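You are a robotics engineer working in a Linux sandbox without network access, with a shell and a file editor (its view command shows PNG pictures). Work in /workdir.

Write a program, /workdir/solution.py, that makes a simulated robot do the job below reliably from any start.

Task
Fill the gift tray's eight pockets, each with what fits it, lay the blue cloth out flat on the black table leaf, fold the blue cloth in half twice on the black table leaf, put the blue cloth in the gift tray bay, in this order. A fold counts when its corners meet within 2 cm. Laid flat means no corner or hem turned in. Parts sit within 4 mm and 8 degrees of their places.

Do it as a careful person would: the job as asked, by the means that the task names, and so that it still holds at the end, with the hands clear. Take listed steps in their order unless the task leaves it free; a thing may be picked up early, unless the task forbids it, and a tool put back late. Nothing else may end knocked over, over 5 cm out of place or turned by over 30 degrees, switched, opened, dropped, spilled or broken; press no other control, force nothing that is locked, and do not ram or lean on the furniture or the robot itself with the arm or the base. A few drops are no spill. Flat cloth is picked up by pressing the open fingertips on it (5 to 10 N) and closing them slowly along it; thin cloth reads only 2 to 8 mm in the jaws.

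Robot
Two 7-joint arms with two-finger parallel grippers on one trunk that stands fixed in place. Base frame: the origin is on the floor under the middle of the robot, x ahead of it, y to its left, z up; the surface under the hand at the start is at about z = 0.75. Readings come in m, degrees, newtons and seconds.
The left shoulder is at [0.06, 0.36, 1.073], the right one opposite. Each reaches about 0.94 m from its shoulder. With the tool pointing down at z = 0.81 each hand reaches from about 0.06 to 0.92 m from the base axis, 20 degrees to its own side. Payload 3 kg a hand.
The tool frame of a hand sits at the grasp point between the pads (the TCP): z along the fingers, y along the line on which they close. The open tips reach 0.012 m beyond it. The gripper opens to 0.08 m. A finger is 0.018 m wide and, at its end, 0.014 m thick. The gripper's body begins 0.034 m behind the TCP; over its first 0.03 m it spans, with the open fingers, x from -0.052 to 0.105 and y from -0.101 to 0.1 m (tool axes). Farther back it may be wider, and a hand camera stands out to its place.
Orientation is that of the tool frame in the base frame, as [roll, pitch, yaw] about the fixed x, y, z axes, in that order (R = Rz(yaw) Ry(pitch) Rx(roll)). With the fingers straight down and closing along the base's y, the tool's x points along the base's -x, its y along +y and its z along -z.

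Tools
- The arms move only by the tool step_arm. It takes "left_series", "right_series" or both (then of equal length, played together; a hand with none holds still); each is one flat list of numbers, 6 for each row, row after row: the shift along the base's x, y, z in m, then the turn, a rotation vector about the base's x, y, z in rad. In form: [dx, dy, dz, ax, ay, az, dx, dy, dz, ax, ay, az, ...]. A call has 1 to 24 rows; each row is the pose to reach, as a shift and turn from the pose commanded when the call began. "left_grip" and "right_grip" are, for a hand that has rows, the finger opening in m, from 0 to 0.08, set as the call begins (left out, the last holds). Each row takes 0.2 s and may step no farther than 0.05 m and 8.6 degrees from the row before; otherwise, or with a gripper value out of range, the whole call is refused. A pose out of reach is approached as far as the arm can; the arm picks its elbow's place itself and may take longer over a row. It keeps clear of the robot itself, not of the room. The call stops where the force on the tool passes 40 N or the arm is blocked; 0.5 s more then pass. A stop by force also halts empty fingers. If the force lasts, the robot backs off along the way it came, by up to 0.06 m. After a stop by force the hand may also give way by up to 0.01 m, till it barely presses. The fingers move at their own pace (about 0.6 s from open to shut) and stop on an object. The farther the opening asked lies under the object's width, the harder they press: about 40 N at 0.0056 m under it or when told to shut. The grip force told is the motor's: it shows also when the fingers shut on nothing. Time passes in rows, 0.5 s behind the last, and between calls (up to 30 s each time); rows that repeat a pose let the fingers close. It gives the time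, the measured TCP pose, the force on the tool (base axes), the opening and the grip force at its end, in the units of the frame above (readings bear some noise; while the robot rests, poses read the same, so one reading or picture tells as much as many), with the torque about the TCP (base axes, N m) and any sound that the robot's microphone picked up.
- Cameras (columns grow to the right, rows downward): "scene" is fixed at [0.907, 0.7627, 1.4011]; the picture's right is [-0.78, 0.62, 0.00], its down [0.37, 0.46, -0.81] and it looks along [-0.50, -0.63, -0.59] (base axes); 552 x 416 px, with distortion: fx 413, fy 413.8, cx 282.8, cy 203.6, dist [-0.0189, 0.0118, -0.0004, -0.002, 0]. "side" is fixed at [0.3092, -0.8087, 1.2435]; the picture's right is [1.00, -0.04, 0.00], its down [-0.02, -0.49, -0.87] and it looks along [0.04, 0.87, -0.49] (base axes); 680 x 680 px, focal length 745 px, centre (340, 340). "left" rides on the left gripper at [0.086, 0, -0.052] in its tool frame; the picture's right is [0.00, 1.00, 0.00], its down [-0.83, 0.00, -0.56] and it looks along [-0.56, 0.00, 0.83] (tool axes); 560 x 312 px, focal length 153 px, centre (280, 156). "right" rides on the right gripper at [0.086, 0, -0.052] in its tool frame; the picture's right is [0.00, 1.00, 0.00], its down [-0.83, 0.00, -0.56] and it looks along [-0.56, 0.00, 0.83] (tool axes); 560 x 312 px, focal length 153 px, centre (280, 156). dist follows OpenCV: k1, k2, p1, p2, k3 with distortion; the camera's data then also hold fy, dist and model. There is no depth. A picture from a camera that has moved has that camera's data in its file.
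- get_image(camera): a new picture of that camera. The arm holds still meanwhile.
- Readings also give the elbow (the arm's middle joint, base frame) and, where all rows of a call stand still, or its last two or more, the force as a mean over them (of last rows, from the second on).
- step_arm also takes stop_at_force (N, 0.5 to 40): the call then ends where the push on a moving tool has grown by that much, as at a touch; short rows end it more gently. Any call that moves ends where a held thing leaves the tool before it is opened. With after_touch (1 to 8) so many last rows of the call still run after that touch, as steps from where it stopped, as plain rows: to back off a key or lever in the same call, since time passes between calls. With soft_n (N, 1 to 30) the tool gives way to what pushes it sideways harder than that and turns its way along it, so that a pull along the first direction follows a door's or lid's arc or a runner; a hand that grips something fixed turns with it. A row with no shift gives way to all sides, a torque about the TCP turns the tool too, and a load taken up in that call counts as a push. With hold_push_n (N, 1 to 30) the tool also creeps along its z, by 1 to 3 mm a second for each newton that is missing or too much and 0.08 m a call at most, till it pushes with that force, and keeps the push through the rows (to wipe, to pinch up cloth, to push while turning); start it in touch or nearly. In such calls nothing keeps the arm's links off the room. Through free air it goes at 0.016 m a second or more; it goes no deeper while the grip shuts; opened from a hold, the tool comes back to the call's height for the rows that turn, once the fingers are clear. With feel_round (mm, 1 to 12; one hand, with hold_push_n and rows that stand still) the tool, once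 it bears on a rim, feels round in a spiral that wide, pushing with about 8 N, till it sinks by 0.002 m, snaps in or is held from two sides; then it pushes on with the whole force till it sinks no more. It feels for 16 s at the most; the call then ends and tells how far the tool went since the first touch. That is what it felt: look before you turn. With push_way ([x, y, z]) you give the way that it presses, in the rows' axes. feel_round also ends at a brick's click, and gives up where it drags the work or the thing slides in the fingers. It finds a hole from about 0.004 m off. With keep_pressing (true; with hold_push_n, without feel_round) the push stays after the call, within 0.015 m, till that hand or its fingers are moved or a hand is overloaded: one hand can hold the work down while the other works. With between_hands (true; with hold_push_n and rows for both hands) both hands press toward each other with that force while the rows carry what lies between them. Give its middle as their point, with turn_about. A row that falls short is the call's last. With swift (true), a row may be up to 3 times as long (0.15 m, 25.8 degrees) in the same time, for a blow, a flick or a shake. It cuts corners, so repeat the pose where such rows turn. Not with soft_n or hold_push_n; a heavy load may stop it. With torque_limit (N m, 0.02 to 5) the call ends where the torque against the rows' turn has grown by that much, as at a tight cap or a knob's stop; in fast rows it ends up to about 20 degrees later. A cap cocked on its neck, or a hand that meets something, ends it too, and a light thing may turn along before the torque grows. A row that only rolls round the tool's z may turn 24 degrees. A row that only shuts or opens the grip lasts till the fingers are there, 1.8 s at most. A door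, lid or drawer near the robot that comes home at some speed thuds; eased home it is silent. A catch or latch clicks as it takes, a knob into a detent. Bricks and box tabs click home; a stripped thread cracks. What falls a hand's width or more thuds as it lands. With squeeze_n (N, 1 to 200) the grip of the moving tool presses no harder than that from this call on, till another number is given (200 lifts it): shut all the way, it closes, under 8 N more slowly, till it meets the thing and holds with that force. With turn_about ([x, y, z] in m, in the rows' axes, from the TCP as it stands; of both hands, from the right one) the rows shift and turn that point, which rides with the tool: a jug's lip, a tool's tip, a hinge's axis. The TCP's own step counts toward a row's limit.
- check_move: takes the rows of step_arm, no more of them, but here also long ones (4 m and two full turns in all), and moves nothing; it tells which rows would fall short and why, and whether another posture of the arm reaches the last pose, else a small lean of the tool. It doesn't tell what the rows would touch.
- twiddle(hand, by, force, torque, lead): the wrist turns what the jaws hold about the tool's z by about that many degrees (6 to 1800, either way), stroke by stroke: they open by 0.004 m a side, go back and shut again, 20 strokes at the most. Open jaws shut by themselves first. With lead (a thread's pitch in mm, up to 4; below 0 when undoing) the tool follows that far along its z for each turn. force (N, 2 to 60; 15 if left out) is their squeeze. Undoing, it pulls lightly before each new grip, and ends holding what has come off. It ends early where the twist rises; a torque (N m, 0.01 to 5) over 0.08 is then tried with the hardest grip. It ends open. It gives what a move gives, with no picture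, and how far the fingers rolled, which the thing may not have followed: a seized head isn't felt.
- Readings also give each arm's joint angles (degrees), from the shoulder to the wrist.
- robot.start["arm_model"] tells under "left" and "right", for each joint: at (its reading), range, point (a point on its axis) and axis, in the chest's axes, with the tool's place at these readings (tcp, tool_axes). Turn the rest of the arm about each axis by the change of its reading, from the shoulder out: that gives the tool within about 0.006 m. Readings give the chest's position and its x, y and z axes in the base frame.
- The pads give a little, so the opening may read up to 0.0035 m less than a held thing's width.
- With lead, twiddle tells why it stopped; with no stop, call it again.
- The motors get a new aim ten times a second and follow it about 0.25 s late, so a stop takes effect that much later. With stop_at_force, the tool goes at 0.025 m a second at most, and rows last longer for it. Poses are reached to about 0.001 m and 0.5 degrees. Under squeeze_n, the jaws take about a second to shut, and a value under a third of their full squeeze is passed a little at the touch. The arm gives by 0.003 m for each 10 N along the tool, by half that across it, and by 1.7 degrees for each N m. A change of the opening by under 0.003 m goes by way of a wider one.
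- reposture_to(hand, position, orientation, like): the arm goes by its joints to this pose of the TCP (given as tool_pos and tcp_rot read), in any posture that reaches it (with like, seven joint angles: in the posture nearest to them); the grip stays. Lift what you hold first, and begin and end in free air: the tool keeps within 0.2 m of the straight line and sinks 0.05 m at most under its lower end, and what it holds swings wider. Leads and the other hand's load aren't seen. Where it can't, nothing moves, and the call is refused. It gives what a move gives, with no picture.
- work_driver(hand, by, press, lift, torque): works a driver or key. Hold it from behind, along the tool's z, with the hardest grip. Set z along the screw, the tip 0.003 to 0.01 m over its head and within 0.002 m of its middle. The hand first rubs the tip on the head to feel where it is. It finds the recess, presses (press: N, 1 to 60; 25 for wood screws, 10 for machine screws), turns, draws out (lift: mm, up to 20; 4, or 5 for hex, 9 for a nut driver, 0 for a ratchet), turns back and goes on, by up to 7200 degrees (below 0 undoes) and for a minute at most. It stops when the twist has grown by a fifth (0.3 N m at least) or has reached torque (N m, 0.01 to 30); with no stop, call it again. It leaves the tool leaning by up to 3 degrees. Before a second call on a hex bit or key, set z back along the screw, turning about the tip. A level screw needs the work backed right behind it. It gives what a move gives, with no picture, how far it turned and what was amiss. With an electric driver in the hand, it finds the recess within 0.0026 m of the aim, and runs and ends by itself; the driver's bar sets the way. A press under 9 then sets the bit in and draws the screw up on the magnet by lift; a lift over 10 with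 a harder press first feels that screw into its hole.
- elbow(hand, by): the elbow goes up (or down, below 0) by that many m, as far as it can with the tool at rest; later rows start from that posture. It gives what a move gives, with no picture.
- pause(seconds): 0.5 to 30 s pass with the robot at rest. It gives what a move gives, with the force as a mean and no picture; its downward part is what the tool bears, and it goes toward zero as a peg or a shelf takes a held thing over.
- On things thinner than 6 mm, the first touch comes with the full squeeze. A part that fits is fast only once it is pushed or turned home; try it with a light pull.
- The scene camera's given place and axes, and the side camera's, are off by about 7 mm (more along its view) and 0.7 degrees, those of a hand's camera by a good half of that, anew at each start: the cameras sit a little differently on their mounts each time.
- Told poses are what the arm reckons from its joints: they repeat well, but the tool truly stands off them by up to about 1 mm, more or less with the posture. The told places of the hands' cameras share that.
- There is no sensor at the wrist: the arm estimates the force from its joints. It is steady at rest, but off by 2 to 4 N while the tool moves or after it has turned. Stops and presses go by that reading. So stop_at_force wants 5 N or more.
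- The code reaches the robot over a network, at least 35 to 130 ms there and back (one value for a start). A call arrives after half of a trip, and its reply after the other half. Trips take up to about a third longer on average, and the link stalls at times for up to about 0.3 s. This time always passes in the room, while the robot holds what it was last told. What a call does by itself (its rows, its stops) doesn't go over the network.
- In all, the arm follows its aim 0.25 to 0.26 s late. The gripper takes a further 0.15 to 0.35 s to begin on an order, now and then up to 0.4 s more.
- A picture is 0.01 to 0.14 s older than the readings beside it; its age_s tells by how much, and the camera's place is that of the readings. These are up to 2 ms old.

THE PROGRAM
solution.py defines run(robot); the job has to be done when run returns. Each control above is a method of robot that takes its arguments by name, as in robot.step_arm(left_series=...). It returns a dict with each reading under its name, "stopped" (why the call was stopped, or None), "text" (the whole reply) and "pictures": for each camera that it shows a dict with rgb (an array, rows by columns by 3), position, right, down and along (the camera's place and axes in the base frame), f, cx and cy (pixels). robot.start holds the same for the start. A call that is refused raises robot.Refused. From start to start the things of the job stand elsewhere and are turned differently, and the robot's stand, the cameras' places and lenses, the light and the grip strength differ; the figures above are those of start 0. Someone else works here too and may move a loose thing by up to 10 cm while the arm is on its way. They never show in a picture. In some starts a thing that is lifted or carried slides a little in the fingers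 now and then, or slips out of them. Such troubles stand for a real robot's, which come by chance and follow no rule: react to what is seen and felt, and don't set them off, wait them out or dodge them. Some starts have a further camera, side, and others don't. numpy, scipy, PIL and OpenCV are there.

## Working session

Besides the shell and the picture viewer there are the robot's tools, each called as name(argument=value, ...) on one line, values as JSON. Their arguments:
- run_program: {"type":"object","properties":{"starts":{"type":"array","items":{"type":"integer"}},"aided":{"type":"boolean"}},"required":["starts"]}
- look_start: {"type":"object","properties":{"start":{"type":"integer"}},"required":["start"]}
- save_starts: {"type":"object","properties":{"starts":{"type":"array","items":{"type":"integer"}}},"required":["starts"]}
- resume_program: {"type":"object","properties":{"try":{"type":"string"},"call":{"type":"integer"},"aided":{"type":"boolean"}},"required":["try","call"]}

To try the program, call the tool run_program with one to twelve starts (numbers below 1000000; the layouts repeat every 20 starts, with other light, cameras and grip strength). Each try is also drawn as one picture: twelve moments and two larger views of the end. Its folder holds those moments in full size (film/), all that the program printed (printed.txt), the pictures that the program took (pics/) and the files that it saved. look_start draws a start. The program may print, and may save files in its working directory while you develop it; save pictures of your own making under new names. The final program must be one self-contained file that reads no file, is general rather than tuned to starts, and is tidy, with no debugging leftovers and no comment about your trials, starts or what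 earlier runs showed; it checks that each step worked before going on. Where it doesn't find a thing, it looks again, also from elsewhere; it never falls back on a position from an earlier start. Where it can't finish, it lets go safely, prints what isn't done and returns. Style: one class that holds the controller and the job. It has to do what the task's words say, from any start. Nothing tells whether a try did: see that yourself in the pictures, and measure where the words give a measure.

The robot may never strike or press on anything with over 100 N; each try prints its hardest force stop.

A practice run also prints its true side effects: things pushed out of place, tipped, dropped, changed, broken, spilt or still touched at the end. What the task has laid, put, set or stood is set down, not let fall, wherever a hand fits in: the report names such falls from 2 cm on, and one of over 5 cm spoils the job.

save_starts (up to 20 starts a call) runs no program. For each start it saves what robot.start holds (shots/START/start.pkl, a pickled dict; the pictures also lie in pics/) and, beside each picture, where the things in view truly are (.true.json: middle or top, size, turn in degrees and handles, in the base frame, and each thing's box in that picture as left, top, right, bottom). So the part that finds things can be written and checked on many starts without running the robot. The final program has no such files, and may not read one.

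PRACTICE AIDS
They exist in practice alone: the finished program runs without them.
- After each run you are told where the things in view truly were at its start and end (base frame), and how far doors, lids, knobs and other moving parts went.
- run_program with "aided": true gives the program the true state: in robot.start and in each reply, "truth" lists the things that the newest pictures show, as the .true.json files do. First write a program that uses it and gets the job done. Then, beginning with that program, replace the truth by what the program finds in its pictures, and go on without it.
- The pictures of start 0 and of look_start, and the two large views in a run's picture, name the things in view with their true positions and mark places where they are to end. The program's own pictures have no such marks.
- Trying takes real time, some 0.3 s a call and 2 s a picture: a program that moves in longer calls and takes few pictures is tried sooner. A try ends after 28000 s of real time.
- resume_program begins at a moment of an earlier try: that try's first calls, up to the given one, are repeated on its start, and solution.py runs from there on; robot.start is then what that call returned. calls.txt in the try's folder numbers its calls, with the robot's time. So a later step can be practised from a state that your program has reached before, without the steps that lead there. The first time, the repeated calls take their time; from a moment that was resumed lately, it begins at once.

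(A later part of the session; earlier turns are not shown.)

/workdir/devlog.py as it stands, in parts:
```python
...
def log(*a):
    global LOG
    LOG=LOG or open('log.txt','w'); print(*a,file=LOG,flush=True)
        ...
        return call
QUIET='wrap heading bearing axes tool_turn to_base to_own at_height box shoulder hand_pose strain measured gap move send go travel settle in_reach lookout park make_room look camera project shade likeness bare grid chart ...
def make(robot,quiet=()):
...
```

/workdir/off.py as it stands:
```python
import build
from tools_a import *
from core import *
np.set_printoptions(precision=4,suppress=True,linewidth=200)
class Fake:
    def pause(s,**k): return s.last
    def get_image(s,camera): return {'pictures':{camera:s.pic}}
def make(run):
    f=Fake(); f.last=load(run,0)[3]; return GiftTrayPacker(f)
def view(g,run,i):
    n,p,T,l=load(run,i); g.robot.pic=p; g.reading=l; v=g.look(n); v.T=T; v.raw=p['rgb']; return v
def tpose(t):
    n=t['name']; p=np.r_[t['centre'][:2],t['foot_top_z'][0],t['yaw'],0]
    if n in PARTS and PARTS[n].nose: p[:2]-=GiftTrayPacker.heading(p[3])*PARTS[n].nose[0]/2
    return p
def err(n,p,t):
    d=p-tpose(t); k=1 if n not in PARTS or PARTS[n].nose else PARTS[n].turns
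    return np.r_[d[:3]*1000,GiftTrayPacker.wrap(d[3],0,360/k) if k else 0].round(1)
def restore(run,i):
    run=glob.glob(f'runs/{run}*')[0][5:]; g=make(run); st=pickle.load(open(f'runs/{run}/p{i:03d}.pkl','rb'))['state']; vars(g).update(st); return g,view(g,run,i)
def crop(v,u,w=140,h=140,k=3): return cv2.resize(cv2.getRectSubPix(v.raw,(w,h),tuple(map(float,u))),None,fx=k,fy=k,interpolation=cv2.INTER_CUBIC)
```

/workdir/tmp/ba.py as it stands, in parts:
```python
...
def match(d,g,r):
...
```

```bash
cd /workdir && sed -n '/ \. 293 /,/ \. 352 /p' runs/041_start20/log.txt | grep -v "lower (\|^ *\. 3[12][0-9]\|^ *\. 30[4-9]" | sed 's/{hand=.*sight=[-0-9.e]*}/G/; s/STOP stopped in row/STOP/; s/the force on the tool changed.*//' | cut -c1-200; cat tmp/o5.py | head -30
```

```text
      . 293 451.8 r [0.324, -0.2971, 0.7861] F[-0.8, 1.0, 1.1] g0.0252 {'stop_at_force': 6} STOP 7 (right hand): 
      . 294 452.6 r [0.324, -0.297, 0.786] F[-0.7, 0.5, 3.4] g0.0252 {'stop_at_force': 6}  
      . 295 453.5 r [0.3239, -0.2974, 0.7963] F[0.0, -0.8, -1.7] g0.0252   
      . 296 454.5 r [0.3269, -0.2972, 0.7969] F[-1.0, -0.3, -1.4] g0.0252   
      . 297 455.3 r [0.3269, -0.2972, 0.7969] F[-0.9, -0.5, -1.3] g0.0252   
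      . 298 456.1 r [0.3269, -0.2972, 0.7969] F[-0.9, -0.6, -1.2] g0.0252   
      . 299 456.9 r [0.3258, -0.2971, 0.7968] F[-0.7, 0.2, -2.3] g0.0252   
      . 300 458.6 r [0.3254, -0.2966, 0.7897] F[0.5, -2.6, 1.1] g0.0252 {'stop_at_force': 6} STOP 6 (right hand): 
      . 301 460.1 r [0.3262, -0.2964, 0.7858] F[-0.3, 1.0, 0.0] g0.0252 {'stop_at_force': 6} STOP 3 (right hand): 
      . 302 460.9 r [0.3252, -0.2969, 0.797] F[0.5, 2.8, -0.9] g0.0252   
      . 303 461.9 r [0.3223, -0.297, 0.7969] F[0.3, 2.9, -0.7] g0.0252   
      . 330 492.8 r [0.3272, -0.2958, 0.787] F[0.0, -0.2, 1.0] g0.0252 {'stop_at_force': 6} STOP 2 (right hand): 
      . 331 493.6 r [0.3263, -0.2954, 0.7965] F[0.6, -1.5, -1.4] g0.0252   
      . 332 494.6 r [0.3217, -0.2978, 0.7961] F[0.4, 0.3, -1.6] g0.0252   
      . 333 495.4 r [0.3217, -0.2979, 0.7961] F[0.0, 0.3, -1.4] g0.0252   
      . 334 496.2 r [0.3228, -0.2977, 0.7971] F[-0.9, -1.2, -2.2] g0.0252   
      . 335 497.0 r [0.3227, -0.2991, 0.7969] F[-0.8, -0.7, -1.7] g0.0252   
      . 336 498.2 r [0.3223, -0.2988, 0.7942] F[1.1, 0.6, 2.2] g0.0252 {'stop_at_force': 6} STOP 3 (right hand): 
      . 337 499.4 r [0.3222, -0.2989, 0.7937] F[-0.6, -0.7, -0.5] g0.0252 {'stop_at_force': 6} STOP 3 (right hand): 
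      . 338 500.2 r [0.3226, -0.2986, 0.7968] F[-0.7, -0.6, -1.5] g0.0252   
   sink (cleaner bottle, [0.3245, -0.2969, 0.7845, -6.8087, 16.0]) -> False @338
  insert (cleaner bottle, G) -> False @338
      . 339 503.4 r [0.4161, 0.12, 0.9703] F[-0.6, -0.7, -1.1] g0.0252   
   free_spot (right) -> [0.22, 0.088] @340
      . 341 505.9 r [0.2202, 0.0877, 0.8017] F[-1.0, -0.3, 0.8] g0.0252   
      . 342 507.9 r [0.2197, 0.0891, 0.7835] F[-0.7, 0.5, -0.4] g0.0252 {'stop_at_force': 6} STOP 6 (right hand): 
      . 343 508.9 r [0.2197, 0.0879, 0.7836] F[-0.9, 1.7, -1.4] g0.0403 {'right_grip': 0.04}  {'heard': 'thud'}
      . 344 509.9 r [0.2209, 0.0878, 0.8505] F[-1.1, 2.1, -0.9] g0.0403   
  set_down (cleaner bottle, G) -> None @344
 pack (cleaner bottle) -> None @344
    seats (cleaner bottle, {turn=0, lean=0}) -> <generator object GiftTrayPacker.seats at 0x7f718238fe00> @344
    seats (cleaner bottle, {turn=0, lean=8}) -> <generator object GiftTrayPacker.seats at 0x7f718238fe00> @344
    seats (cleaner bottle, {turn=0, lean=-8}) -> <generator object GiftTrayPacker.seats at 0x7f718238fe00> @344
    seats (cleaner bottle, {turn=0, lean=16}) -> <generator object GiftTrayPacker.seats at 0x7f718238fe00> @344
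    seats (cleaner bottle, {turn=0, lean=24}) -> <generator object GiftTrayPacker.seats at 0x7f718238fe00> @344
    seats (cleaner bottle, {turn=90, lean=0}) -> <generator object GiftTrayPacker.seats at 0x7f718238fe00> @344
    seats (cleaner bottle, {turn=90, lean=8}) -> <generator object GiftTrayPacker.seats at 0x7f718238fe00> @344
    seats (cleaner bottle, {turn=90, lean=-8}) -> <generator object GiftTrayPacker.seats at 0x7f718238fe00> @344
    seats (cleaner bottle, {turn=90, lean=16}) -> <generator object GiftTrayPacker.seats at 0x7f718238fe00> @344
    seats (cleaner bottle, {turn=90, lean=24}) -> <generator object GiftTrayPacker.seats at 0x7f718238fe00> @344
    seats (cleaner bottle, {turn=180, lean=0}) -> <generator object GiftTrayPacker.seats at 0x7f718238fe00> @344
    seats (cleaner bottle, {turn=180, lean=8}) -> <generator object GiftTrayPacker.seats at 0x7f718238fe00> @344
    seats (cleaner bottle, {turn=180, lean=-8}) -> <generator object GiftTrayPacker.seats at 0x7f718238fe00> @344
    seats (cleaner bottle, {turn=180, lean=16}) -> <generator object GiftTrayPacker.seats at 0x7f718238fe00> @344
    seats (cleaner bottle, {turn=180, lean=24}) -> <generator object GiftTrayPacker.seats at 0x7f718238fe00> @344
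    seats (cleaner bottle, {turn=270, lean=0}) -> <generator object GiftTrayPacker.seats at 0x7f718238fe00> @344
    seats (cleaner bottle, {turn=270, lean=8}) -> <generator object GiftTrayPacker.seats at 0x7f718238fe00> @344
    seats (cleaner bottle, {turn=270, lean=-8}) -> <generator object GiftTrayPacker.seats at 0x7f718238fe00> @344
    seats (cleaner bottle, {turn=270, lean=16}) -> <generator object GiftTrayPacker.seats at 0x7f718238fe00> @344
    seats (cleaner bottle, {turn=270, lean=24}) -> <generator object GiftTrayPacker.seats at 0x7f718238fe00> @344
    seats (cleaner bottle, {hand=right, turn=0, lean=0, width=0.026, cost=0.06702}) -> <generator object GiftTrayPacker.seats at 0x7f718238fe00> @344
    seats (cleaner bottle, {hand=right, turn=0, lean=8, width=0.026, cost=0.867}) -> <generator object GiftTrayPacker.seats at 0x7f718238fe00> @344
    seats (cleaner bottle, {hand=right, turn=0, lean=-8, width=0.026, cost=0.867}) -> <generator object GiftTrayPacker.seats at 0x7f718238fe00> @344
    seats (cleaner bottle, {hand=right, turn=0, lean=16, width=0.026, cost=1.667}) -> <generator object GiftTrayPacker.seats at 0x7f718238fe00> @344
    seats (cleaner bottle, {hand=right, turn=0, lean=24, width=0.026, cost=3.586}) -> <generator object GiftTrayPacker.seats at 0x7f718238fe00> @344
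    seats (cleaner bottle, {hand=right, turn=180, lean=0, width=0.026, cost=0.383}) -> <generator object GiftTrayPacker.seats at 0x7f718238fe00> @344
    seats (cleaner bottle, {hand=right, turn=180, lean=8, width=0.026, cost=1.183}) -> <generator object GiftTrayPacker.seats at 0x7f718238fe00> @344
    seats (cleaner bottle, {hand=right, turn=180, lean=-8, width=0.026, cost=1.183}) -> <generator object GiftTrayPacker.seats at 0x7f718238fe00> @344
    seats (cleaner bottle, {hand=right, turn=180, lean=16, width=0.026, cost=1.983}) -> <generator object GiftTrayPacker.seats at 0x7f718238fe00> @344
    seats (cleaner bottle, {hand=right, turn=180, lean=24, width=0.026, cost=2.783}) -> <generator object GiftTrayPacker.seats at 0x7f718238fe00> @344
   plan_grip (cleaner bottle, [0.22, 0.088, 0.75, -6.8087, 0.0], []) -> {hand=right, turn=0, lean=16, width=0.026, cost=1.667, seat=0} @344
      . 345 511.9 r [0.283, 0.0791, 0.8516] F[-1.6, 0.0, -2.0] g0.08 {'right_grip': 0.08}  
   inspect (cleaner bottle, right, -6.809) -> None @346
  pick (cleaner bottle) -> None @346
 pack (cleaner bottle) -> None @346
      . 347 515.2 l [0.4186, 0.2598, 1.0516] F[3.7, -1.6, -0.4] g0.08 r [0.4191, -0.2611, 1.052] F[0.2, 0.3, -2.0] g0.08 {'left_grip': 0.08, 'right_grip': 0.08}  
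  spot_part (screw vial, v85, (0.456, 0.2602), (0.46, 0.48)) -> ([0.236, 0.0322, 0.75, 0.0, 0.0], 0.5585) @349
  spot_part (cleaner bottle, v85, (0.456, 0.2602), (0.46, 0.48)) -> ([0.672, 0.1182, 0.75, 90.0, 0.0], 0.6022) @349
  spot_part (mini driver, v86, (0.456, -0.261), (0.46, 0.48)) -> ([0.32, -0.257, 0.75, 172.5, 0.0], 0.8516) @349
  spot_part (lens brush, v86, (0.456, -0.261), (0.46, 0.48)) -> ([0.418, -0.269, 0.75, 172.5, 0.0], 0.964) @349
  spot_part (hook box, v86, (0.456, -0.261), (0.46, 0.48)) -> ([0.304, -0.335, 0.75, 0.0, 0.0], 0.9572) @349
  spot_part (wax cube, v86, (0.456, -0.261), (0.46, 0.48)) -> ([0.35, -0.341, 0.75, 0.0, 0.0], 0.9758) @349
  spot_part (screw vial, v86, (0.456, -0.261), (0.46, 0.48)) -> ([0.36, -0.171, 0.75, 0.0, 0.0], 0.7601) @349
  spot_part (pad pot, v86, (0.456, -0.261), (0.46, 0.48)) -> ([0.392, -0.343, 0.75, 0.0, 0.0], 0.941) @349
  spot_part (gel pot, v86, (0.456, -0.261), (0.46, 0.48)) -> ([0.436, -0.315, 0.75, 0.0, 0.0], 0.9443) @349
  spot_part (cleaner bottle, v86, (0.456, -0.261), (0.46, 0.48)) -> ([0.674, -0.135, 0.75, 90.0, 0.0], 0.5287) @349
      . 350 519.1 l [0.4189, 0.5405, 1.0514] F[3.2, 0.7, -1.3] g0.08 r [0.4199, -0.0012, 1.0514] F[0.7, 0.2, -1.1] g0.08 {'left_grip': 0.08, 'right_grip': 0.08}  
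  spot_part (screw vial, v87, (0.456, 0.5398), (0.46, 0.48)) -> ([0.53, 0.7238, 0.75, 0.0, 0.0], 0.5223) @352
  spot_part (screw vial, v88, (0.456, -0.001), (0.46, 0.48)) -> ([0.36, -0.157, 0.75, 0.0, 0.0], 0.7746) @352
  spot_part (pad pot, v88, (0.456, -0.001), (0.46, 0.48)) -> ([0.588, -0.135, 0.75, 0.0, 0.0], 0.3229) @352
  spot_part (cleaner bottle, v88, (0.456, -0.001), (0.46, 0.48)) -> ([0.674, -0.131, 0.75, 90.0, 0.0], 0.5573) @352
 survey (2) -> None @352
    seats (cleaner bottle, {turn=0, lean=0}) -> <generator object GiftTrayPacker.seats at 0x7f718238fe00> @352
    seats (cleaner bottle, {turn=0, lean=8}) -> <generator object GiftTrayPacker.seats at 0x7f718238fe00> @352
    seats (cleaner bottle, {turn=0, lean=-8}) -> <generator object GiftTrayPacker.seats at 0x7f718238fe00> @352
    seats (cleaner bottle, {turn=0, lean=16}) -> <generator object GiftTrayPacker.seats at 0x7f718238fe00> @352
    seats (cleaner bottle, {turn=0, lean=24}) -> <generator object GiftTrayPacker.seats at 0x7f718238fe00> @352
    seats (cleaner bottle, {turn=90, lean=0}) -> <generator object GiftTrayPacker.seats at 0x7f718238fe00> @352
    seats (cleaner bottle, {turn=90, lean=8}) -> <generator object GiftTrayPacker.seats at 0x7f718238fe00> @352
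    seats (cleaner bottle, {turn=90, lean=-8}) -> <generator object GiftTrayPacker.seats at 0x7f718238fe00> @352
    seats (cleaner bottle, {turn=90, lean=16}) -> <generator object GiftTrayPacker.seats at 0x7f718238fe00> @352
    seats (cleaner bottle, {turn=90, lean=24}) -> <generator object GiftTrayPacker.seats at 0x7f718238fe00> @352
    seats (cleaner bottle, {turn=180, lean=0}) -> <generator object GiftTrayPacker.seats at 0x7f718238fe00> @352
    seats (cleaner bottle, {turn=180, lean=8}) -> <generator object GiftTrayPacker.seats at 0x7f718238fe00> @352
    seats (cleaner bottle, {turn=180, lean=-8}) -> <generator object GiftTrayPacker.seats at 0x7f718238fe00> @352
    seats (cleaner bottle, {turn=180, lean=16}) -> <generator object GiftTrayPacker.seats at 0x7f718238fe00> @352
    seats (cleaner bottle, {turn=180, lean=24}) -> <generator object GiftTrayPacker.seats at 0x7f718238fe00> @352
    seats (cleaner bottle, {turn=270, lean=0}) -> <generator object GiftTrayPacker.seats at 0x7f718238fe00> @352
    seats (cleaner bottle, {turn=270, lean=8}) -> <generator object GiftTrayPacker.seats at 0x7f718238fe00> @352
    seats (cleaner bottle, {turn=270, lean=-8}) -> <generator object GiftTrayPacker.seats at 0x7f718238fe00> @352
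    seats (cleaner bottle, {turn=270, lean=16}) -> <generator object GiftTrayPacker.seats at 0x7f718238fe00> @352
    seats (cleaner bottle, {turn=270, lean=24}) -> <generator object GiftTrayPacker.seats at 0x7f718238fe00> @352
    seats (cleaner bottle, {hand=right, turn=0, lean=0, width=0.026, cost=14.02}) -> <generator object GiftTrayPacker.seats at 0x7f718238fe00> @352
    seats (cleaner bottle, {hand=right, turn=0, lean=-8, width=0.026, cost=13.02}) -> <generator object GiftTrayPacker.seats at 0x7f718238fe00> @352
   plan_grip (cleaner bottle, [0.672, 0.1182, 0.75, 90.0, 0.0], []) -> {hand=left, turn=180, lean=0, width=0.026, cost=13.03, seat=None} @352
      . 353 524.7 r [0.38, -0.581, 1.0299] F[1.1, 1.1, -1.5] g0.08   
      . 354 528.7 l [0.7164, 0.0737, 0.8517] F[1.3, -3.9, -0.5] g0.08 {'left_grip': 0.08}  
    spot_part (cleaner bottle, v89, [0.672, 0.1182], (0.3, 0.3)) -> ([0.794, -0.0118, 0.75, 22.5, 0.0], 0.4426) @355
   inspect (cleaner bottle, left, -45) -> None @355
  pick (cleaner bottle) -> None @355
 pack (cleaner bottle) -> None @355
      . 356 531.6 l [0.4787, 0.2593, 1.0117] F[3.9, -1.0, -0.7] g0.08 r [0.4789, -0.2607, 1.0127] F[0.9, -0.6, -0.8] g0.08 {'left_grip': 0.08, 'right_grip': 0.08}  
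  spot_part (screw vial, v90, (0.456, 0.2595), (0.46, 0.48)) -> ([0.256, 0.1035, 0.75, 0.0, 0.0], 0.5849) @358
  spot_part (pad pot, v90, (0.456, 0.2595), (0.46, 0.48)) -> ([0.67, 0.1795, 0.75, 0.0, 0.0], 0.3662) @358
  spot_part (cleaner bottle, v90, (0.456, 0.2595), (0.46, 0.48)) -> ([0.658, 0.1355, 0.75, 157.5, 0.0], 0.545) @358
  spot_part (mini driver, v91, (0.456, -0.2608), (0.46, 0.48)) -> ([0.32, -0.2568, 0.75, 172.5, 0.0], 0.9262) @358
  spot_part (lens brush, v91, (0.456, -0.2608), (0.46, 0.48)) -> ([0.418, -0.2688, 0.75, 172.5, 0.0], 0.9796) @358
  spot_part (hook box, v91, (0.456, -0.2608), (0.46, 0.48)) -> ([0.304, -0.3348, 0.75, 0.0, 0.0], 0.9804) @358
  spot_part (wax cube, v91, (0.456, -0.2608), (0.46, 0.48)) -> ([0.35, -0.3408, 0.75, 0.0, 0.0], 0.976) @358
  spot_part (screw vial, v91, (0.456, -0.2608), (0.46, 0.48)) -> ([0.364, -0.1708, 0.75, 0.0, 0.0], 0.7726) @358
  spot_part (pad pot, v91, (0.456, -0.2608), (0.46, 0.48)) -> ([0.392, -0.3408, 0.75, 0.0, 0.0], 0.7277) @358
  spot_part (gel pot, v91, (0.456, -0.2608), (0.46, 0.48)) -> ([0.436, -0.3148, 0.75, 0.0, 0.0], 0.928) @358
  spot_part (cleaner bottle, v91, (0.456, -0.2608), (0.46, 0.48)) -> ([0.654, -0.1468, 0.75, 0.0, 0.0], 0.3711) @358
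      . 359 535.6 l [0.4792, 0.54, 1.0124] F[3.4, -0.7, -1.9] g0.08 r [0.4797, -0.0013, 1.0116] F[1.4, -0.6, -0.6] g0.08 {'left_grip': 0.08, 'right_grip': 0.08}  
  spot_part (screw vial, v92, (0.456, 0.5405), (0.46, 0.48)) -> ([0.594, 0.5445, 0.75, 0.0, 0.0], 0.5104) @361
  spot_part (screw vial, v93, (0.456, -0.0015), (0.46, 0.48)) -> ([0.364, -0.1555, 0.75, 0.0, 0.0], 0.7777) @361
  spot_part (cleaner bottle, v93, (0.456, -0.0015), (0.46, 0.48)) -> ([0.674, -0.1015, 0.75, 90.0, 0.0], 0.6523) @361
 survey (3) -> None @361
    seats (cleaner bottle, {turn=0, lean=0}) -> <generator object GiftTrayPacker.seats at 0x7f718238fe00> @361
    seats (cleaner bottle, {turn=0, lean=8}) -> <generator object GiftTrayPacker.seats at 0x7f718238fe00> @361
    seats (cleaner bottle, {turn=0, lean=-8}) -> <generator object GiftTrayPacker.seats at 0x7f718238fe00> @361
    seats (cleaner bottle, {turn=0, lean=16}) -> <generator object GiftTrayPacker.seats at 0x7f718238fe00> @361
    seats (cleaner bottle, {turn=0, lean=24}) -> <generator object GiftTrayPacker.seats at 0x7f718238fe00> @361
    seats (cleaner bottle, {turn=90, lean=0}) -> <generator object GiftTrayPacker.seats at 0x7f718238fe00> @361
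    seats (cleaner bottle, {turn=90, lean=8}) -> <generator object GiftTrayPacker.seats at 0x7f718238fe00> @361
    seats (cleaner bottle, {turn=90, lean=-8}) -> <generator object GiftTrayPacker.seats at 0x7f718238fe00> @361
    seats (cleaner bottle, {turn=90, lean=16}) -> <generator object GiftTrayPacker.seats at 0x7f718238fe00> @361
    seats (cleaner bottle, {turn=90, lean=24}) -> <generator object GiftTrayPacker.seats at 0x7f718238fe00> @361
    seats (cleaner bottle, {turn=180, lean=0}) -> <generator object GiftTrayPacker.seats at 0x7f718238fe00> @361
    seats (cleaner bottle, {turn=180, lean=8}) -> <generator object GiftTrayPacker.seats at 0x7f718238fe00> @361
    seats (cleaner bottle, {turn=180, lean=-8}) -> <generator object GiftTrayPacker.seats at 0x7f718238fe00> @361
    seats (cleaner bottle, {turn=180, lean=16}) -> <generator object GiftTrayPacker.seats at 0x7f718238fe00> @361
< truncated lines 143-457 >
...2, 0.8874] F[-1.0, 0.8, -0.5] g0.0339 {'left_grip': 0.034}  
     press ({left:[0.2948, 0.2015, 0.764, -92.9155, 0.0]}, 0.034, 7) -> False @447
      . 448 715.5 l [0.3292, 0.2819, 0.8872] F[-0.9, -0.5, -1.6] g0.0339   
    pinch ({left:[0.2948, 0.2015, 0.764, -92.9155, 0.0]}) -> False @448
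NOTE no pinch @448 [0.0339, 0.08] 
   take_hem ({index=861, place=[0.2725, 0.2157], angle=84.66, inward=-47.92, doubt=0}, {index=168, place=[0.2774, -0.0304], angle=91.01, inward=42.95, doubt=0.04156}, -1) -> None @448
NOTE no take_hem @448 [0.0339, 0.08] 
  drape ({index=861, place=[0.2725, 0.2157], angle=84.66, inward=-47.92, doubt=0}, {index=168, place=[0.2774, -0.0304], angle=91.01, inward=42.95, doubt=0.04156}, -1) -> False @448
  put_back () -> None @448
      . 449 718.9 l [0.38, 0.5806, 1.03] F[2.4, 4.0, -2.6] g0.0339   
      . 450 720.0 l [0.3802, 0.5802, 1.0303] F[1.6, 5.6, -2.9] g0.0339 {'hand': 'left', 'by': 0.3}  
      . 451 724.4 r [0.4586, 0.0889, 0.9913] F[-2.4, -2.6, -1.3] g0.08 {'right_grip': 0.08}  
  see_cloth () -> cloth @452
SEE 120 ? @452 0.87 0.87 [236,253] 0.92 z16 [243,228,242,193] 1:0.0 2:2.9 -:0.8 0:0.0
  is_flat (cloth) -> False @452
  choose_hem (cloth, -1) -> ({index=795, place=[0.2735, 0.2158], angle=86.85, inward=-48.72, doubt=0}, {index=105, place=[0.278, -0.0306], angle=92.36, inward=43.82, doubt=0.03566}, -1) @452
NOTE hem 0 1 -1
  bring_near (cloth, ({index=795, place=[0.2735, 0.2158], angle=86.85, inward=-48.72, doubt=0}, {index=105, place=[0.278, -0.0306], angle=92.36, inward=43.82, doubt=0.03566})) -> False @452
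      . 453 729.0 r [0.3793, -0.5801, 1.0293] F[-2.8, -4.0, 0.6] g0.08   
      . 454 732.2 l [0.3261, 0.2725, 0.8833] F[-0.6, 0.6, 0.0] g0.0339 {'left_grip': 0.034}  
     press ({left:[0.2956, 0.2013, 0.764, -93.7221, 0.0]}, 0.034, 7) -> False @454
      . 455 733.0 l [0.326, 0.2728, 0.8823] F[-0.2, -0.6, 0.0] g0.0339   
    pinch ({left:[0.2956, 0.2013, 0.764, -93.7221, 0.0]}) -> False @455
NOTE no pinch @455 [0.0339, 0.08] 
   take_hem ({index=795, place=[0.2735, 0.2158], angle=86.85, inward=-48.72, doubt=0}, {index=105, place=[0.278, -0.0306], angle=92.36, inward=43.82, doubt=0.03566}, -1) -> None @455
NOTE no take_hem @455 [0.0339, 0.08] 
  drape ({index=795, place=[0.2735, 0.2158], angle=86.85, inward=-48.72, doubt=0}, {index=105, place=[0.278, -0.0306], angle=92.36, inward=43.82, doubt=0.03566}, -1) -> False @455
  put_back () -> None @455
      . 456 736.4 l [0.3803, 0.5808, 1.0303] F[2.4, 5.6, -2.6] g0.0339   
      . 457 737.5 l [0.3804, 0.5799, 1.0303] F[0.4, 4.0, -3.8] g0.0339 {'hand': 'left', 'by': 0.3}  
      . 458 742.1 r [0.4588, 0.0885, 0.9911] F[-4.7, -4.4, -2.0] g0.08 {'right_grip': 0.08}  
  see_cloth () -> cloth @459
SEE 121 ? @459 0.87 0.87 [235,253] 0.92 z16 [243,228,242,193] 1:0.0 2:2.9 -:0.9 0:0.0
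  is_flat (cloth) -> False @459
  choose_hem (cloth, -1) -> ({index=796, place=[0.2736, 0.2155], angle=87.81, inward=-48.8, doubt=0}, {index=105, place=[0.2781, -0.0311], angle=89.73, inward=44.73, doubt=0}, -1) @459
NOTE hem 0 1 -1
  bring_near (cloth, ({index=796, place=[0.2736, 0.2155], angle=87.81, inward=-48.8, doubt=0}, {index=105, place=[0.2781, -0.0311], angle=89.73, inward=44.73, doubt=0})) -> False @459
      . 460 746.5 r [0.3799, -0.5797, 1.0293] F[-2.6, -1.7, 0.9] g0.08   
      . 461 749.6 l [0.3264, 0.2726, 0.8834] F[0.5, 2.0, -0.9] g0.0339 {'left_grip': 0.034}  
     press ({left:[0.2957, 0.201, 0.764, -93.8049, 0.0]}, 0.034, 7) -> False @461
      . 462 750.4 l [0.3263, 0.273, 0.8834] F[0.4, 0.1, 0.6] g0.0339   
    pinch ({left:[0.2957, 0.201, 0.764, -93.8049, 0.0]}) -> False @462
NOTE no pinch @462 [0.0339, 0.08] 
   take_hem ({index=796, place=[0.2736, 0.2155], angle=87.81, inward=-48.8, doubt=0}, {index=105, place=[0.2781, -0.0311], angle=89.73, inward=44.73, doubt=0}, -1) -> None @462
NOTE no take_hem @462 [0.0339, 0.08] 
  drape ({index=796, place=[0.2736, 0.2155], angle=87.81, inward=-48.8, doubt=0}, {index=105, place=[0.2781, -0.0311], angle=89.73, inward=44.73, doubt=0}, -1) -> False @462
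  put_back () -> None @462
      . 463 753.8 l [0.3794, 0.5805, 1.0301] F[3.9, 4.1, -3.7] g0.0339   
      . 464 754.9 l [0.3796, 0.58, 1.03] F[1.6, 5.3, -2.1] g0.0339 {'hand': 'left', 'by': 0.3}  
      . 465 759.3 r [0.4587, 0.0884, 0.9911] F[-3.8, -3.0, -1.8] g0.08 {'right_grip': 0.08}  
  see_cloth () -> cloth @466
SEE 122 ? @466 0.87 0.87 [235,253] 0.92 z16 [243,228,242,193] 1:0.2 2:3.1 -:0.8 0:0.0
  is_flat (cloth) -> False @466
  choose_hem (cloth, -1) -> ({index=797, place=[0.2735, 0.2157], angle=87.03, inward=-48.52, doubt=0}, {index=106, place=[0.2773, -0.0305], angle=88.46, inward=43.2, doubt=0.1877}, -1) @466
NOTE hem 0 1 -1
  bring_near (cloth, ({index=797, place=[0.2735, 0.2157], angle=87.03, inward=-48.52, doubt=0}, {index=106, place=[0.2773, -0.0305], angle=88.46, inward=43.2, doubt=0.1877})) -> False @466
      . 467 763.9 r [0.3799, -0.5802, 1.0298] F[-2.5, -2.0, -0.2] g0.08   
      . 468 767.3 l [0.3262, 0.2737, 0.8839] F[-1.2, 0.2, 0.1] g0.0339 {'left_grip': 0.034}  
     press ({left:[0.2956, 0.2013, 0.764, -93.5227, 0.0]}, 0.034, 7) -> False @468
      . 469 768.1 l [0.3263, 0.2739, 0.884] F[-1.1, -0.2, 0.0] g0.0339   
    pinch ({left:[0.2956, 0.2013, 0.764, -93.5227, 0.0]}) -> False @469
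NOTE no pinch @469 [0.0339, 0.08] 
   take_hem ({index=797, place=[0.2735, 0.2157], angle=87.03, inward=-48.52, doubt=0}, {index=106, place=[0.2773, -0.0305], angle=88.46, inward=43.2, doubt=0.1877}, -1) -> None @469
NOTE no take_hem @469 [0.0339, 0.08] 
  drape ({index=797, place=[0.2735, 0.2157], angle=87.03, inward=-48.52, doubt=0}, {index=106, place=[0.2773, -0.0305], angle=88.46, inward=43.2, doubt=0.1877}, -1) -> False @469
  put_back () -> None @469
      . 470 771.5 l [0.3798, 0.5802, 1.03] F[0.8, 5.9, -2.3] g0.0339   
      . 471 772.6 l [0.3801, 0.5795, 1.0302] F[2.3, 2.9, -1.4] g0.0339 {'hand': 'left', 'by': 0.3}  
      . 472 777.0 r [0.4584, 0.0888, 0.9915] F[-2.7, -4.3, -0.2] g0.08 {'right_grip': 0.08}  
  see_cloth () -> cloth @473
SEE 123 ? @473 0.87 0.87 [236,253] 0.92 z16 [243,228,242,193] 1:0.1 2:3.2 -:1.0 0:0.4
  is_flat (cloth) -> False @473
  choose_hem (cloth, -1) -> ({index=855, place=[0.2726, 0.2154], angle=87.06, inward=-46.55, doubt=0.4015}, {index=163, place=[0.2769, -0.0298], angle=91.34, inward=41.95, doubt=0.1274}, -1) @473
NOTE hem 0 1 -1
  bring_near (cloth, ({index=855, place=[0.2726, 0.2154], angle=87.06, inward=-46.55, doubt=0.4015}, {index=163, place=[0.2769, -0.0298], angle=91.34, inward=41.95, doubt=0.1274})) -> False @473
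      . 474 781.5 r [0.3798, -0.5801, 1.0297] F[-3.4, -1.2, -0.8] g0.08   
      . 475 784.8 l [0.3287, 0.28, 0.8858] F[1.0, 1.1, 0.2] g0.0339 {'left_grip': 0.034}  
     press ({left:[0.2953, 0.2018, 0.764, -91.5503, 0.0]}, 0.034, 7) -> False @475
      . 476 785.5 l [0.3289, 0.2803, 0.8859] F[0.7, 2.3, -0.4] g0.0339   
    pinch ({left:[0.2953, 0.2018, 0.764, -91.5503, 0.0]}) -> False @476
NOTE no pinch @476 [0.0339, 0.08] 
   take_hem ({index=855, place=[0.2726, 0.2154], angle=87.06, inward=-46.55, doubt=0.4015}, {index=163, place=[0.2769, -0.0298], angle=91.34, inward=41.95, doubt=0.1274}, -1) -> None @476
NOTE no take_hem @476 [0.0339, 0.08] 
  drape ({index=855, place=[0.2726, 0.2154], angle=87.06, inward=-46.55, doubt=0.4015}, {index=163, place=[0.2769, -0.0298], angle=91.34, inward=41.95, doubt=0.1274}, -1) -> False @476
  put_back () -> None @476
      . 477 789.0 l [0.3799, 0.5799, 1.0303] F[3.1, 4.3, -3.1] g0.0339   
      . 478 790.1 l [0.38, 0.5795, 1.0302] F[3.6, 3.2, -0.7] g0.0339 {'hand': 'left', 'by': 0.3}  
      . 479 794.5 r [0.4587, 0.0885, 0.9914] F[-3.1, -2.5, -0.9] g0.08 {'right_grip': 0.08}  
  see_cloth () -> cloth @480
SEE 124 ? @480 0.87 0.87 [235,253] 0.92 z16 [243,228,242,193] 1:0.1 2:3.5 -:0.8 0:0.0
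  is_flat (cloth) -> False @480
  choose_hem (cloth, -1) -> ({index=794, place=[0.2732, 0.2154], angle=86.68, inward=-47.67, doubt=0}, {index=105, place=[0.2779, -0.0303], angle=92.55, inward=43.32, doubt=0.0554}, -1) @480
NOTE hem 0 1 -1
  bring_near (cloth, ({index=794, place=[0.2732, 0.2154], angle=86.68, inward=-47.67, doubt=0}, {index=105, place=[0.2779, -0.0303], angle=92.55, inward=43.32, doubt=0.0554})) -> False @480
      . 481 799.0 r [0.3795, -0.5802, 1.0293] F[-2.0, -2.8, -0.8] g0.08   
      . 482 802.2 l [0.3277, 0.2786, 0.8855] F[0.8, 0.8, -0.3] g0.0339 {'left_grip': 0.034}  
     press ({left:[0.2956, 0.2013, 0.764, -92.6747, 0.0]}, 0.034, 7) -> False @482
      . 483 803.0 l [0.3279, 0.2789, 0.8858] F[0.5, 0.8, -0.5] g0.0339   
    pinch ({left:[0.2956, 0.2013, 0.764, -92.6747, 0.0]}) -> False @483
NOTE no pinch @483 [0.0339, 0.08] 
   take_hem ({index=794, place=[0.2732, 0.2154], angle=86.68, inward=-47.67, doubt=0}, {index=105, place=[0.2779, -0.0303], angle=92.55, inward=43.32, doubt=0.0554}, -1) -> None @483
NOTE no take_hem @483 [0.0339, 0.08] 
  drape ({index=794, place=[0.2732, 0.2154], angle=86.68, inward=-47.67, doubt=0}, {index=105, place=[0.2779, -0.0303], angle=92.55, inward=43.32, doubt=0.0554}, -1) -> False @483
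  put_back () -> None @483
      . 484 806.4 l [0.3796, 0.5801, 1.0307] F[2.0, 5.7, -2.9] g0.0339   
      . 485 807.5 l [0.38, 0.5794, 1.0307] F[1.4, 5.7, -3.1] g0.0339 {'hand': 'left', 'by': 0.3}  
      . 486 811.9 r [0.459, 0.0887, 0.991] F[-3.5, -4.8, -1.0] g0.08 {'right_grip': 0.08}  
  see_cloth () -> cloth @487
SEE 125 ? @487 0.87 0.87 [236,253] 0.92 z16 [243,228,242,193] 1:0.0 2:3.2 -:1.0 0:0.0
  is_flat (cloth) -> False @487
  choose_hem (cloth, -1) -> ({index=855, place=[0.2727, 0.215], angle=85.05, inward=-47.59, doubt=0}, {index=165, place=[0.2772, -0.0304], angle=89.15, inward=42.52, doubt=0}, -1) @487
NOTE hem 0 1 -1
  bring_near (cloth, ({index=855, place=[0.2727, 0.215], angle=85.05, inward=-47.59, doubt=0}, {index=165, place=[0.2772, -0.0304], angle=89.15, inward=42.52, doubt=0})) -> False @487
      . 488 816.5 r [0.3797, -0.5805, 1.0295] F[-3.2, -3.1, 0.8] g0.08   
      . 489 819.7 l [0.325, 0.2706, 0.8825] F[1.0, 0.1, 0.2] g0.0339 {'left_grip': 0.034}  
     press ({left:[0.2951, 0.201, 0.764, -92.5853, 0.0]}, 0.034, 7) -> False @489
      . 490 820.5 l [0.325, 0.2714, 0.8831] F[1.1, -0.9, -0.1] g0.0339   
    pinch ({left:[0.2951, 0.201, 0.764, -92.5853, 0.0]}) -> False @490
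NOTE no pinch @490 [0.0339, 0.08] 
   take_hem ({index=855, place=[0.2727, 0.215], angle=85.05, inward=-47.59, doubt=0}, {index=165, place=[0.2772, -0.0304], angle=89.15, inward=42.52, doubt=0}, -1) -> None @490
NOTE no take_hem @490 [0.0339, 0.08] 
  drape ({index=855, place=[0.2727, 0.215], angle=85.05, inward=-47.59, doubt=0}, {index=165, place=[0.2772, -0.0304], angle=89.15, inward=42.52, doubt=0}, -1) -> False @490
  put_back () -> None @490
      . 491 823.9 l [0.38, 0.58, 1.0306] F[0.8, 5.0, -2.6] g0.0339   
      . 492 825.0 l [0.3804, 0.5796, 1.0301] F[2.8, 4.4, -2.3] g0.0339 {'hand': 'left', 'by': 0.3}  
      . 493 829.4 r [0.4584, 0.0882, 0.9913] F[-4.6, -3.4, -1.2] g0.08 {'right_grip': 0.08}  
  see_cloth () -> cloth @494
SEE 126 ? @494 0.87 0.87 [236,253] 0.91 z16 [243,228,242,193] 1:0.1 2:2.8 -:0.8 0:0.2
  is_flat (cloth) -> False @494
  choose_hem (cloth, -1) -> ({index=854, place=[0.2726, 0.2159], angle=85.72, inward=-48.15, doubt=0.1544}, {index=161, place=[0.2768, -0.0299], angle=91.64, inward=41.92, doubt=0.1252}, -1) @494
NOTE hem 0 1 -1
  bring_near (cloth, ({index=854, place=[0.2726, 0.2159], angle=85.72, inward=-48.15, doubt=0.1544}, {index=161, place=[0.2768, -0.0299], angle=91.64, inward=41.92, doubt=0.1252})) -> False @494
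      . 495 833.8 r [0.3797, -0.5801, 1.0296] F[-2.3, -1.5, -0.9] g0.08   
      . 496 837.2 l [0.3297, 0.2807, 0.887] F[0.2, 0.7, -0.8] g0.0339 {'left_grip': 0.034}  
     press ({left:[0.2949, 0.2017, 0.764, -93.1534, 0.0]}, 0.034, 7) -> False @496
      . 497 838.0 l [0.3294, 0.2809, 0.8871] F[1.2, 1.0, -1.5] g0.0339   
    pinch ({left:[0.2949, 0.2017, 0.764, -93.1534, 0.0]}) -> False @497
NOTE no pinch @497 [0.0339, 0.08] 
   take_hem ({index=854, place=[0.2726, 0.2159], angle=85.72, inward=-48.15, doubt=0.1544}, {index=161, place=[0.2768, -0.0299], angle=91.64, inward=41.92, doubt=0.1252}, -1) -> None @497
NOTE no take_hem @497 [0.0339, 0.08] 
  drape ({index=854, place=[0.2726, 0.2159], angle=85.72, inward=-48.15, doubt=0.1544}, {index=161, place=[0.2768, -0.0299], angle=91.64, inward=41.92, doubt=0.1252}, -1) -> False @497
  put_back () -> None @497
      . 498 841.4 l [0.3796, 0.5803, 1.0303] F[2.4, 5.6, -3.0] g0.0339   
      . 499 842.5 l [0.3798, 0.5798, 1.0301] F[3.0, 4.3, -3.5] g0.0339 {'hand': 'left', 'by': 0.3}  
      . 500 847.0 r [0.4587, 0.0892, 0.9908] F[-2.5, -4.9, -1.4] g0.08 {'right_grip': 0.08}  
  see_cloth () -> cloth @501
SEE 127 ? @501 0.87 0.87 [236,253] 0.92 z16 [243,228,242,193] 1:0.1 2:3.2 -:0.9 0:0.0
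  is_flat (cloth) -> False @501
  choose_hem (cloth, -1) -> ({index=854, place=[0.2728, 0.2151], angle=84.42, inward=-47.81, doubt=0}, {index=162, place=[0.2772, -0.0304], angle=92.14, inward=43.4, doubt=0.139}, -1) @501
NOTE hem 0 1 -1
  bring_near (cloth, ({index=854, place=[0.2728, 0.2151], angle=84.42, inward=-47.81, doubt=0}, {index=162, place=[0.2772, -0.0304], angle=92.14, inward=43.4, doubt=0.139})) -> False @501
      . 502 851.4 r [0.3801, -0.5803, 1.0299] F[-3.8, -3.2, -1.0] g0.08   
      . 503 854.6 l [0.3257, 0.2737, 0.8837] F[1.4, 0.3, -1.2] g0.0339 {'left_grip': 0.034}  
     press ({left:[0.2953, 0.2009, 0.764, -92.8118, 0.0]}, 0.034, 7) -> False @503
      . 504 855.4 l [0.3259, 0.274, 0.8839] F[0.5, 0.0, -2.4] g0.0339   
    pinch ({left:[0.2953, 0.2009, 0.764, -92.8118, 0.0]}) -> False @504
NOTE no pinch @504 [0.0339, 0.08] 
   take_hem ({index=854, place=[0.2728, 0.2151], angle=84.42, inward=-47.81, doubt=0}, {index=162, place=[0.2772, -0.0304], angle=92.14, inward=43.4, doubt=0.139}, -1) -> None @504
NOTE no take_hem @504 [0.0339, 0.08] 
  drape ({index=854, place=[0.2728, 0.2151], angle=84.42, inward=-47.81, doubt=0}, {index=162, place=[0.2772, -0.0304], angle=92.14, inward=43.4, doubt=0.139}, -1) -> False @504
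  put_back () -> None @504
 lay_flat () -> None @504
fold () -> None @504
import sys,re; sys.path.insert(0,'.')
from off import *
# error of part against pocket, in the hand's axes: in-hand, tray, sum
for d in sorted(glob.glob(f'runs/{sys.argv[1]}*')):
    L=open(d+'/log.txt').read(); run=d[5:]
    for n,tu,se,i,p in re.findall(r'holds \(([a-z ]+), \{.*turn=(\d+).*seat=(\d+).*\}, v(\d+)\) -> True.*\n.*fit_tray.*-> \((\[.*\])',L):
        i=int(i); g,v=restore(run,i); t=v.T[n]; A=g.axes(g.pose['right']*[1,1,1,1,0]); g.tray=np.array(eval(p)); s=g.seat(n,int(se)); g.tray=tpose(v.T['gift tray']); g.tray[3]=eval(p)[3]; st=g.seat(n,int(se))
        a=((tpose(t)[:3]-v.tool[0])@A*1000)[:2]; b=((s-st)[:3]@A*1000)[:2]
        print(run[-2:],n[:5],i,g.pose['right'][3:].round(),a.round(1),b.round(1),(a+b).round(1))
    print(g.mount['right'])
```

```bash
cd /workdir && sed -i "s/clutter grips carried/clutter grips seats carried/" devlog.py; cat > lg.py <<'EOF'
import sys,glob,re
# compact log window: run first_call last_call [regex]
d=glob.glob(f'runs/{sys.argv[1]}*')[0]; a,b=int(sys.argv[2]),int(sys.argv[3]); n=0; out=[]
for l in open(d+'/log.txt'):
    m=re.match(r' +\. (\d+) ',l) or re.search(r'@(\d+)',l)
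    if m: n=int(m.group(1))
    if a<=n<=b and 'generator' not in l and (len(sys.argv)<5 or re.search(sys.argv[4],l)):
        l=re.sub(r'pose=.*sight=[-0-9.e]*','',l); l=re.sub(r"stopped in row|the force on the tool changed.*|\{'stops so far.*|\(the readings.*|; the commanded.*|'","",l)
        out.append(re.sub(r'\b0\.','.',l.strip()).replace(', ',',')[:170])
print('\n'.join(out[:45]))
EOF
python3 lg.py 041_start30 270 352 'STOP|sink|holds|seated' | awk 'NR%2==0 || /sink|seated/' | cut -c1-110; echo; python3 lg.py 041_start41 300 390 'STOP|sink|holds|seated' | awk 'NR%2==0 || /sink|seated/'| cut -c1-110; python3 tmp/o5.py 041_start30 | tail -3;  python3 tmp/o5.py 041_start41 | tail -5; python3 tmp/o5.py 041_start20 | tail -3
```

```text
. 279 420.4 r [.4044,-.3661,.7854] F[.6,.1,-1.0] g0.0253 {stop_at_force: 6} STOP  7 (right hand):
. 286 428.0 r [.406,-.366,.7855] F[-.8,1.6,.8] g0.0253 {stop_at_force: 6} STOP  7 (right hand):
. 293 435.5 r [.4023,-.3665,.785] F[.2,-1.1,2.2] g0.0253 {stop_at_force: 6} STOP  7 (right hand):
. 300 443.0 r [.4047,-.3644,.7853] F[-.1,1.2,.7] g0.0253 {stop_at_force: 6} STOP  7 (right hand):
. 306 448.8 r [.4042,-.3672,.7933] F[-.3,.0,.4] g0.0253 {stop_at_force: 6} STOP  4 (right hand):
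. 310 454.0 r [.4082,-.3653,.7855] F[-1.6,1.1,-1.3] g0.0253 {stop_at_force: 6} STOP  7 (right hand):
. 317 461.4 r [.4003,-.3662,.7848] F[-1.4,1.9,.5] g0.0253 {stop_at_force: 6} STOP  7 (right hand):
. 327 471.7 r [.4019,-.3674,.7924] F[-1.7,.9,.7] g0.0253 {stop_at_force: 6} STOP  4 (right hand):
sink (cleaner bottle,[.4044,-.3659,.7836,9.1132,.0]) -> False @329
holds (cleaner bottle,{hand=right,turn=0,lean=0,width=.026,cost=.02696,seat=0,},v79) -> True @346
sink (cleaner bottle,[.4024,-.3662,.7836,9.0279,.0]) -> True @349
. 350 502.3 r [.402,-.3666,.7835] F[-.7,-2.2,.9] g0.0321 {right_grip: .032} STOP  1 (right hand): the force on

. 307 516.7 r [.5323,-.2215,.7848] F[-1.0,-.8,.6] g0.0367 {stop_at_force: 6} STOP  7 (right hand):
. 314 523.8 r [.5321,-.2204,.785] F[-.4,.2,.1] g0.0367 {stop_at_force: 6} STOP  6 (right hand):
. 321 530.8 r [.5318,-.225,.7849] F[.4,.6,1.9] g0.0367 {stop_at_force: 6} STOP  6 (right hand):
. 325 535.5 r [.5306,-.2229,.7848] F[-.9,1.9,.2] g0.0367 {stop_at_force: 6} STOP  6 (right hand):
. 332 542.6 r [.5331,-.2219,.7848] F[1.3,-1.2,-.6] g0.0367 {stop_at_force: 6} STOP  6 (right hand):
. 338 548.7 r [.5316,-.2185,.7849] F[-1.2,-1.1,.5] g0.0367 {stop_at_force: 6} STOP  6 (right hand):
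. 344 555.2 r [.532,-.2268,.7847] F[.1,-1.2,-.3] g0.0367 {stop_at_force: 6} STOP  7 (right hand):
. 348 559.9 r [.5306,-.2203,.785] F[-1.2,-.4,.6] g0.0367 {stop_at_force: 6} STOP  7 (right hand):
. 355 567.0 r [.5336,-.2243,.7849] F[.5,-.2,-.4] g0.0367 {stop_at_force: 6} STOP  6 (right hand):
sink (gel pot,[.5317,-.2222,.7796,94.3655,.0]) -> False @357
holds (gel pot,{hand=right,turn=60,lean=0,width=.04,cost=.1,seat=210,},v84) -> True @379
sink (gel pot,[.5315,-.2207,.7796,94.4859,.0]) -> True @384
seated (gel pot,v85) -> True @388
30 clean 74 [9. 0.] [0.6 0.2] [ 1.3 -1. ] [ 1.8 -0.8]
30 clean 79 [9. 0.] [-1.4  0.4] [ 1.5 -0.3] [0.1 0. ]
[-0.0755  0.2752 -0.0118 -0.0007  0.0009  0.0057]
41 pad p 69 [184.   0.] [ 1.  -0.4] [0.7 0.2] [ 1.7 -0.1]
41 gel p 78 [94.  0.] [ 2.  -0.2] [0.4 0.5] [2.4 0.3]
41 gel p 84 [94.  0.] [-0.1  0.1] [-0.3  0.5] [-0.4  0.6]
41 clean 93 [4. 0.] [ 1.  -0.4] [-0.4 -0.7] [ 0.7 -1. ]
[-0.0963  0.1841 -0.4436  0.0006  0.001  -0.0033]
20 gel p 76 [83.  0.] [-2. -0.] [-0.2 -1.4] [-2.2 -1.5]
20 clean 82 [-7. 16.] [-0.4  0.8] [ 1.4 -0.3] [1.1 0.5]
[-0.2387 -0.1123 -0.0945  0.0004 -0.001  -0.0032]
```

```bash
cd /workdir && python3 lg.py 041_start46 156 164 | grep -v spot_part | head -24; sed -n '/def survey/,/^    def [a-r]/p' src/e_find.py | head -40
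```

```text
. 156 225.3 r [.4615,-.4541,.8233] F[2.4,.0,.0] g0.0274
insert (screw vial,{hand=right,turn=15,lean=0,width=.022,cost=.0125,seat=345,}) -> True @156
. 157 227.3 r [.4542,-.4165,.8363] F[1.2,.2,1.0] g0.0274
fit_tray ((v47),[.3877,-.3363,.75,2.7424,.0]) -> ([.3883,-.3355,.75,2.7185,.0],1) @158
spot_tray (v47,[.3877,-.3363,.75,2.7424,.0]) -> [.3883,-.3355,.75,2.7185,.0] @158
fit_tray ((v47),[.3883,-.3355,.75,2.7185,.0]) -> ([.3882,-.3355,.75,2.7235,.0],1) @158
fit_part (screw vial,(v47),[.4619,-.4532,.7536,2.7185,.0],(.005,.005,0,5,0),.0094) -> ([.4645,-.4543,.7536,2.7185,.0],.8) @158
point_nose (screw vial,[.4619,-.4532,.7536,2.7185,.0],v47) -> [.4619,-.4532,.7536,2.7185,.0] @158
seated (screw vial,v47) -> True @158
check_pockets ((screw vial)) -> None @158
pack (screw vial) -> None @158
plan_grip (pad pot,[.284,.3402,.75,.0,.0],[]) -> {hand=right,turn=15,lean=0,width=.031,cost=.0125,seat=345} @158
. 159 232.2 r [.3328,.3275,.8518] F[.6,.7,-.4] g0.0799 {right_grip: .08}
fit_part (pad pot,(v48),[.278,.3362,.75,.0,.0]) -> ([.2776,.3361,.75,.0,.0],1) @160
point_nose (pad pot,[.2776,.3361,.75,.0,.0],v48) -> [.2776,.3361,.75,.0,.0] @160
inspect (pad pot,right,15) -> ([.2776,.3361,.75,.0,.0],v48) @160
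plan_grip (pad pot,[.2776,.3361,.75,.0,.0],arr(401,2)) -> {hand=right,turn=15,lean=0,width=.031,cost=.0125,seat=345} @160
. 161 234.7 r [.2919,.3335,.8501] F[.8,.2,.4] g0.0449 {right_grip: .045}
pick (pad pot) -> None @161
pack (pad pot) -> None @161
plan_grip (pad pot,[.278,.3362,.75,.0,.0],[]) -> {hand=right,turn=60,lean=0,width=.031,cost=.1,seat=300} @161
. 162 238.1 r [.2927,.3404,.8521] F[1.4,-.9,1.9] g0.0799 {right_grip: .08}
fit_part (pad pot,(v49),[.278,.3342,.75,.0,.0]) -> ([.2777,.3358,.75,.0,.0],.9326) @163
point_nose (pad pot,[.2777,.3358,.75,.0,.0],v49) -> [.2777,.3358,.75,.0,.0] @163
    def survey(self, attempt=0):
        """Looks over the whole leaf with both hands and notes where each part seems to be."""
        x, height = self.leaf[0] + (0, 0.06, -0.06)[attempt % 3], (0.34, 0.3, 0.38)[attempt % 3]
        best = dict.fromkeys(PARTS, (None, 0.3))
        for ys in ((0.16, -0.36), (0.44, -0.1)):
            self.travel({hand: self.lookout(hand, (x, y + self.leaf[1]), height) for hand, y in zip(HANDS, ys)}, grip=0.08)
            for view, name in product([self.look(hand) for hand in HANDS], PARTS):
                found = self.spot_part(name, view, (self.leaf[0] + 0.04, view.place[1]), (0.46, 0.48))
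                best[name] = max(best[name], found, key=lambda candidate: candidate[1])
        self.seen = {name: pose for name, (pose, _) in best.items() if pose is not None}
```

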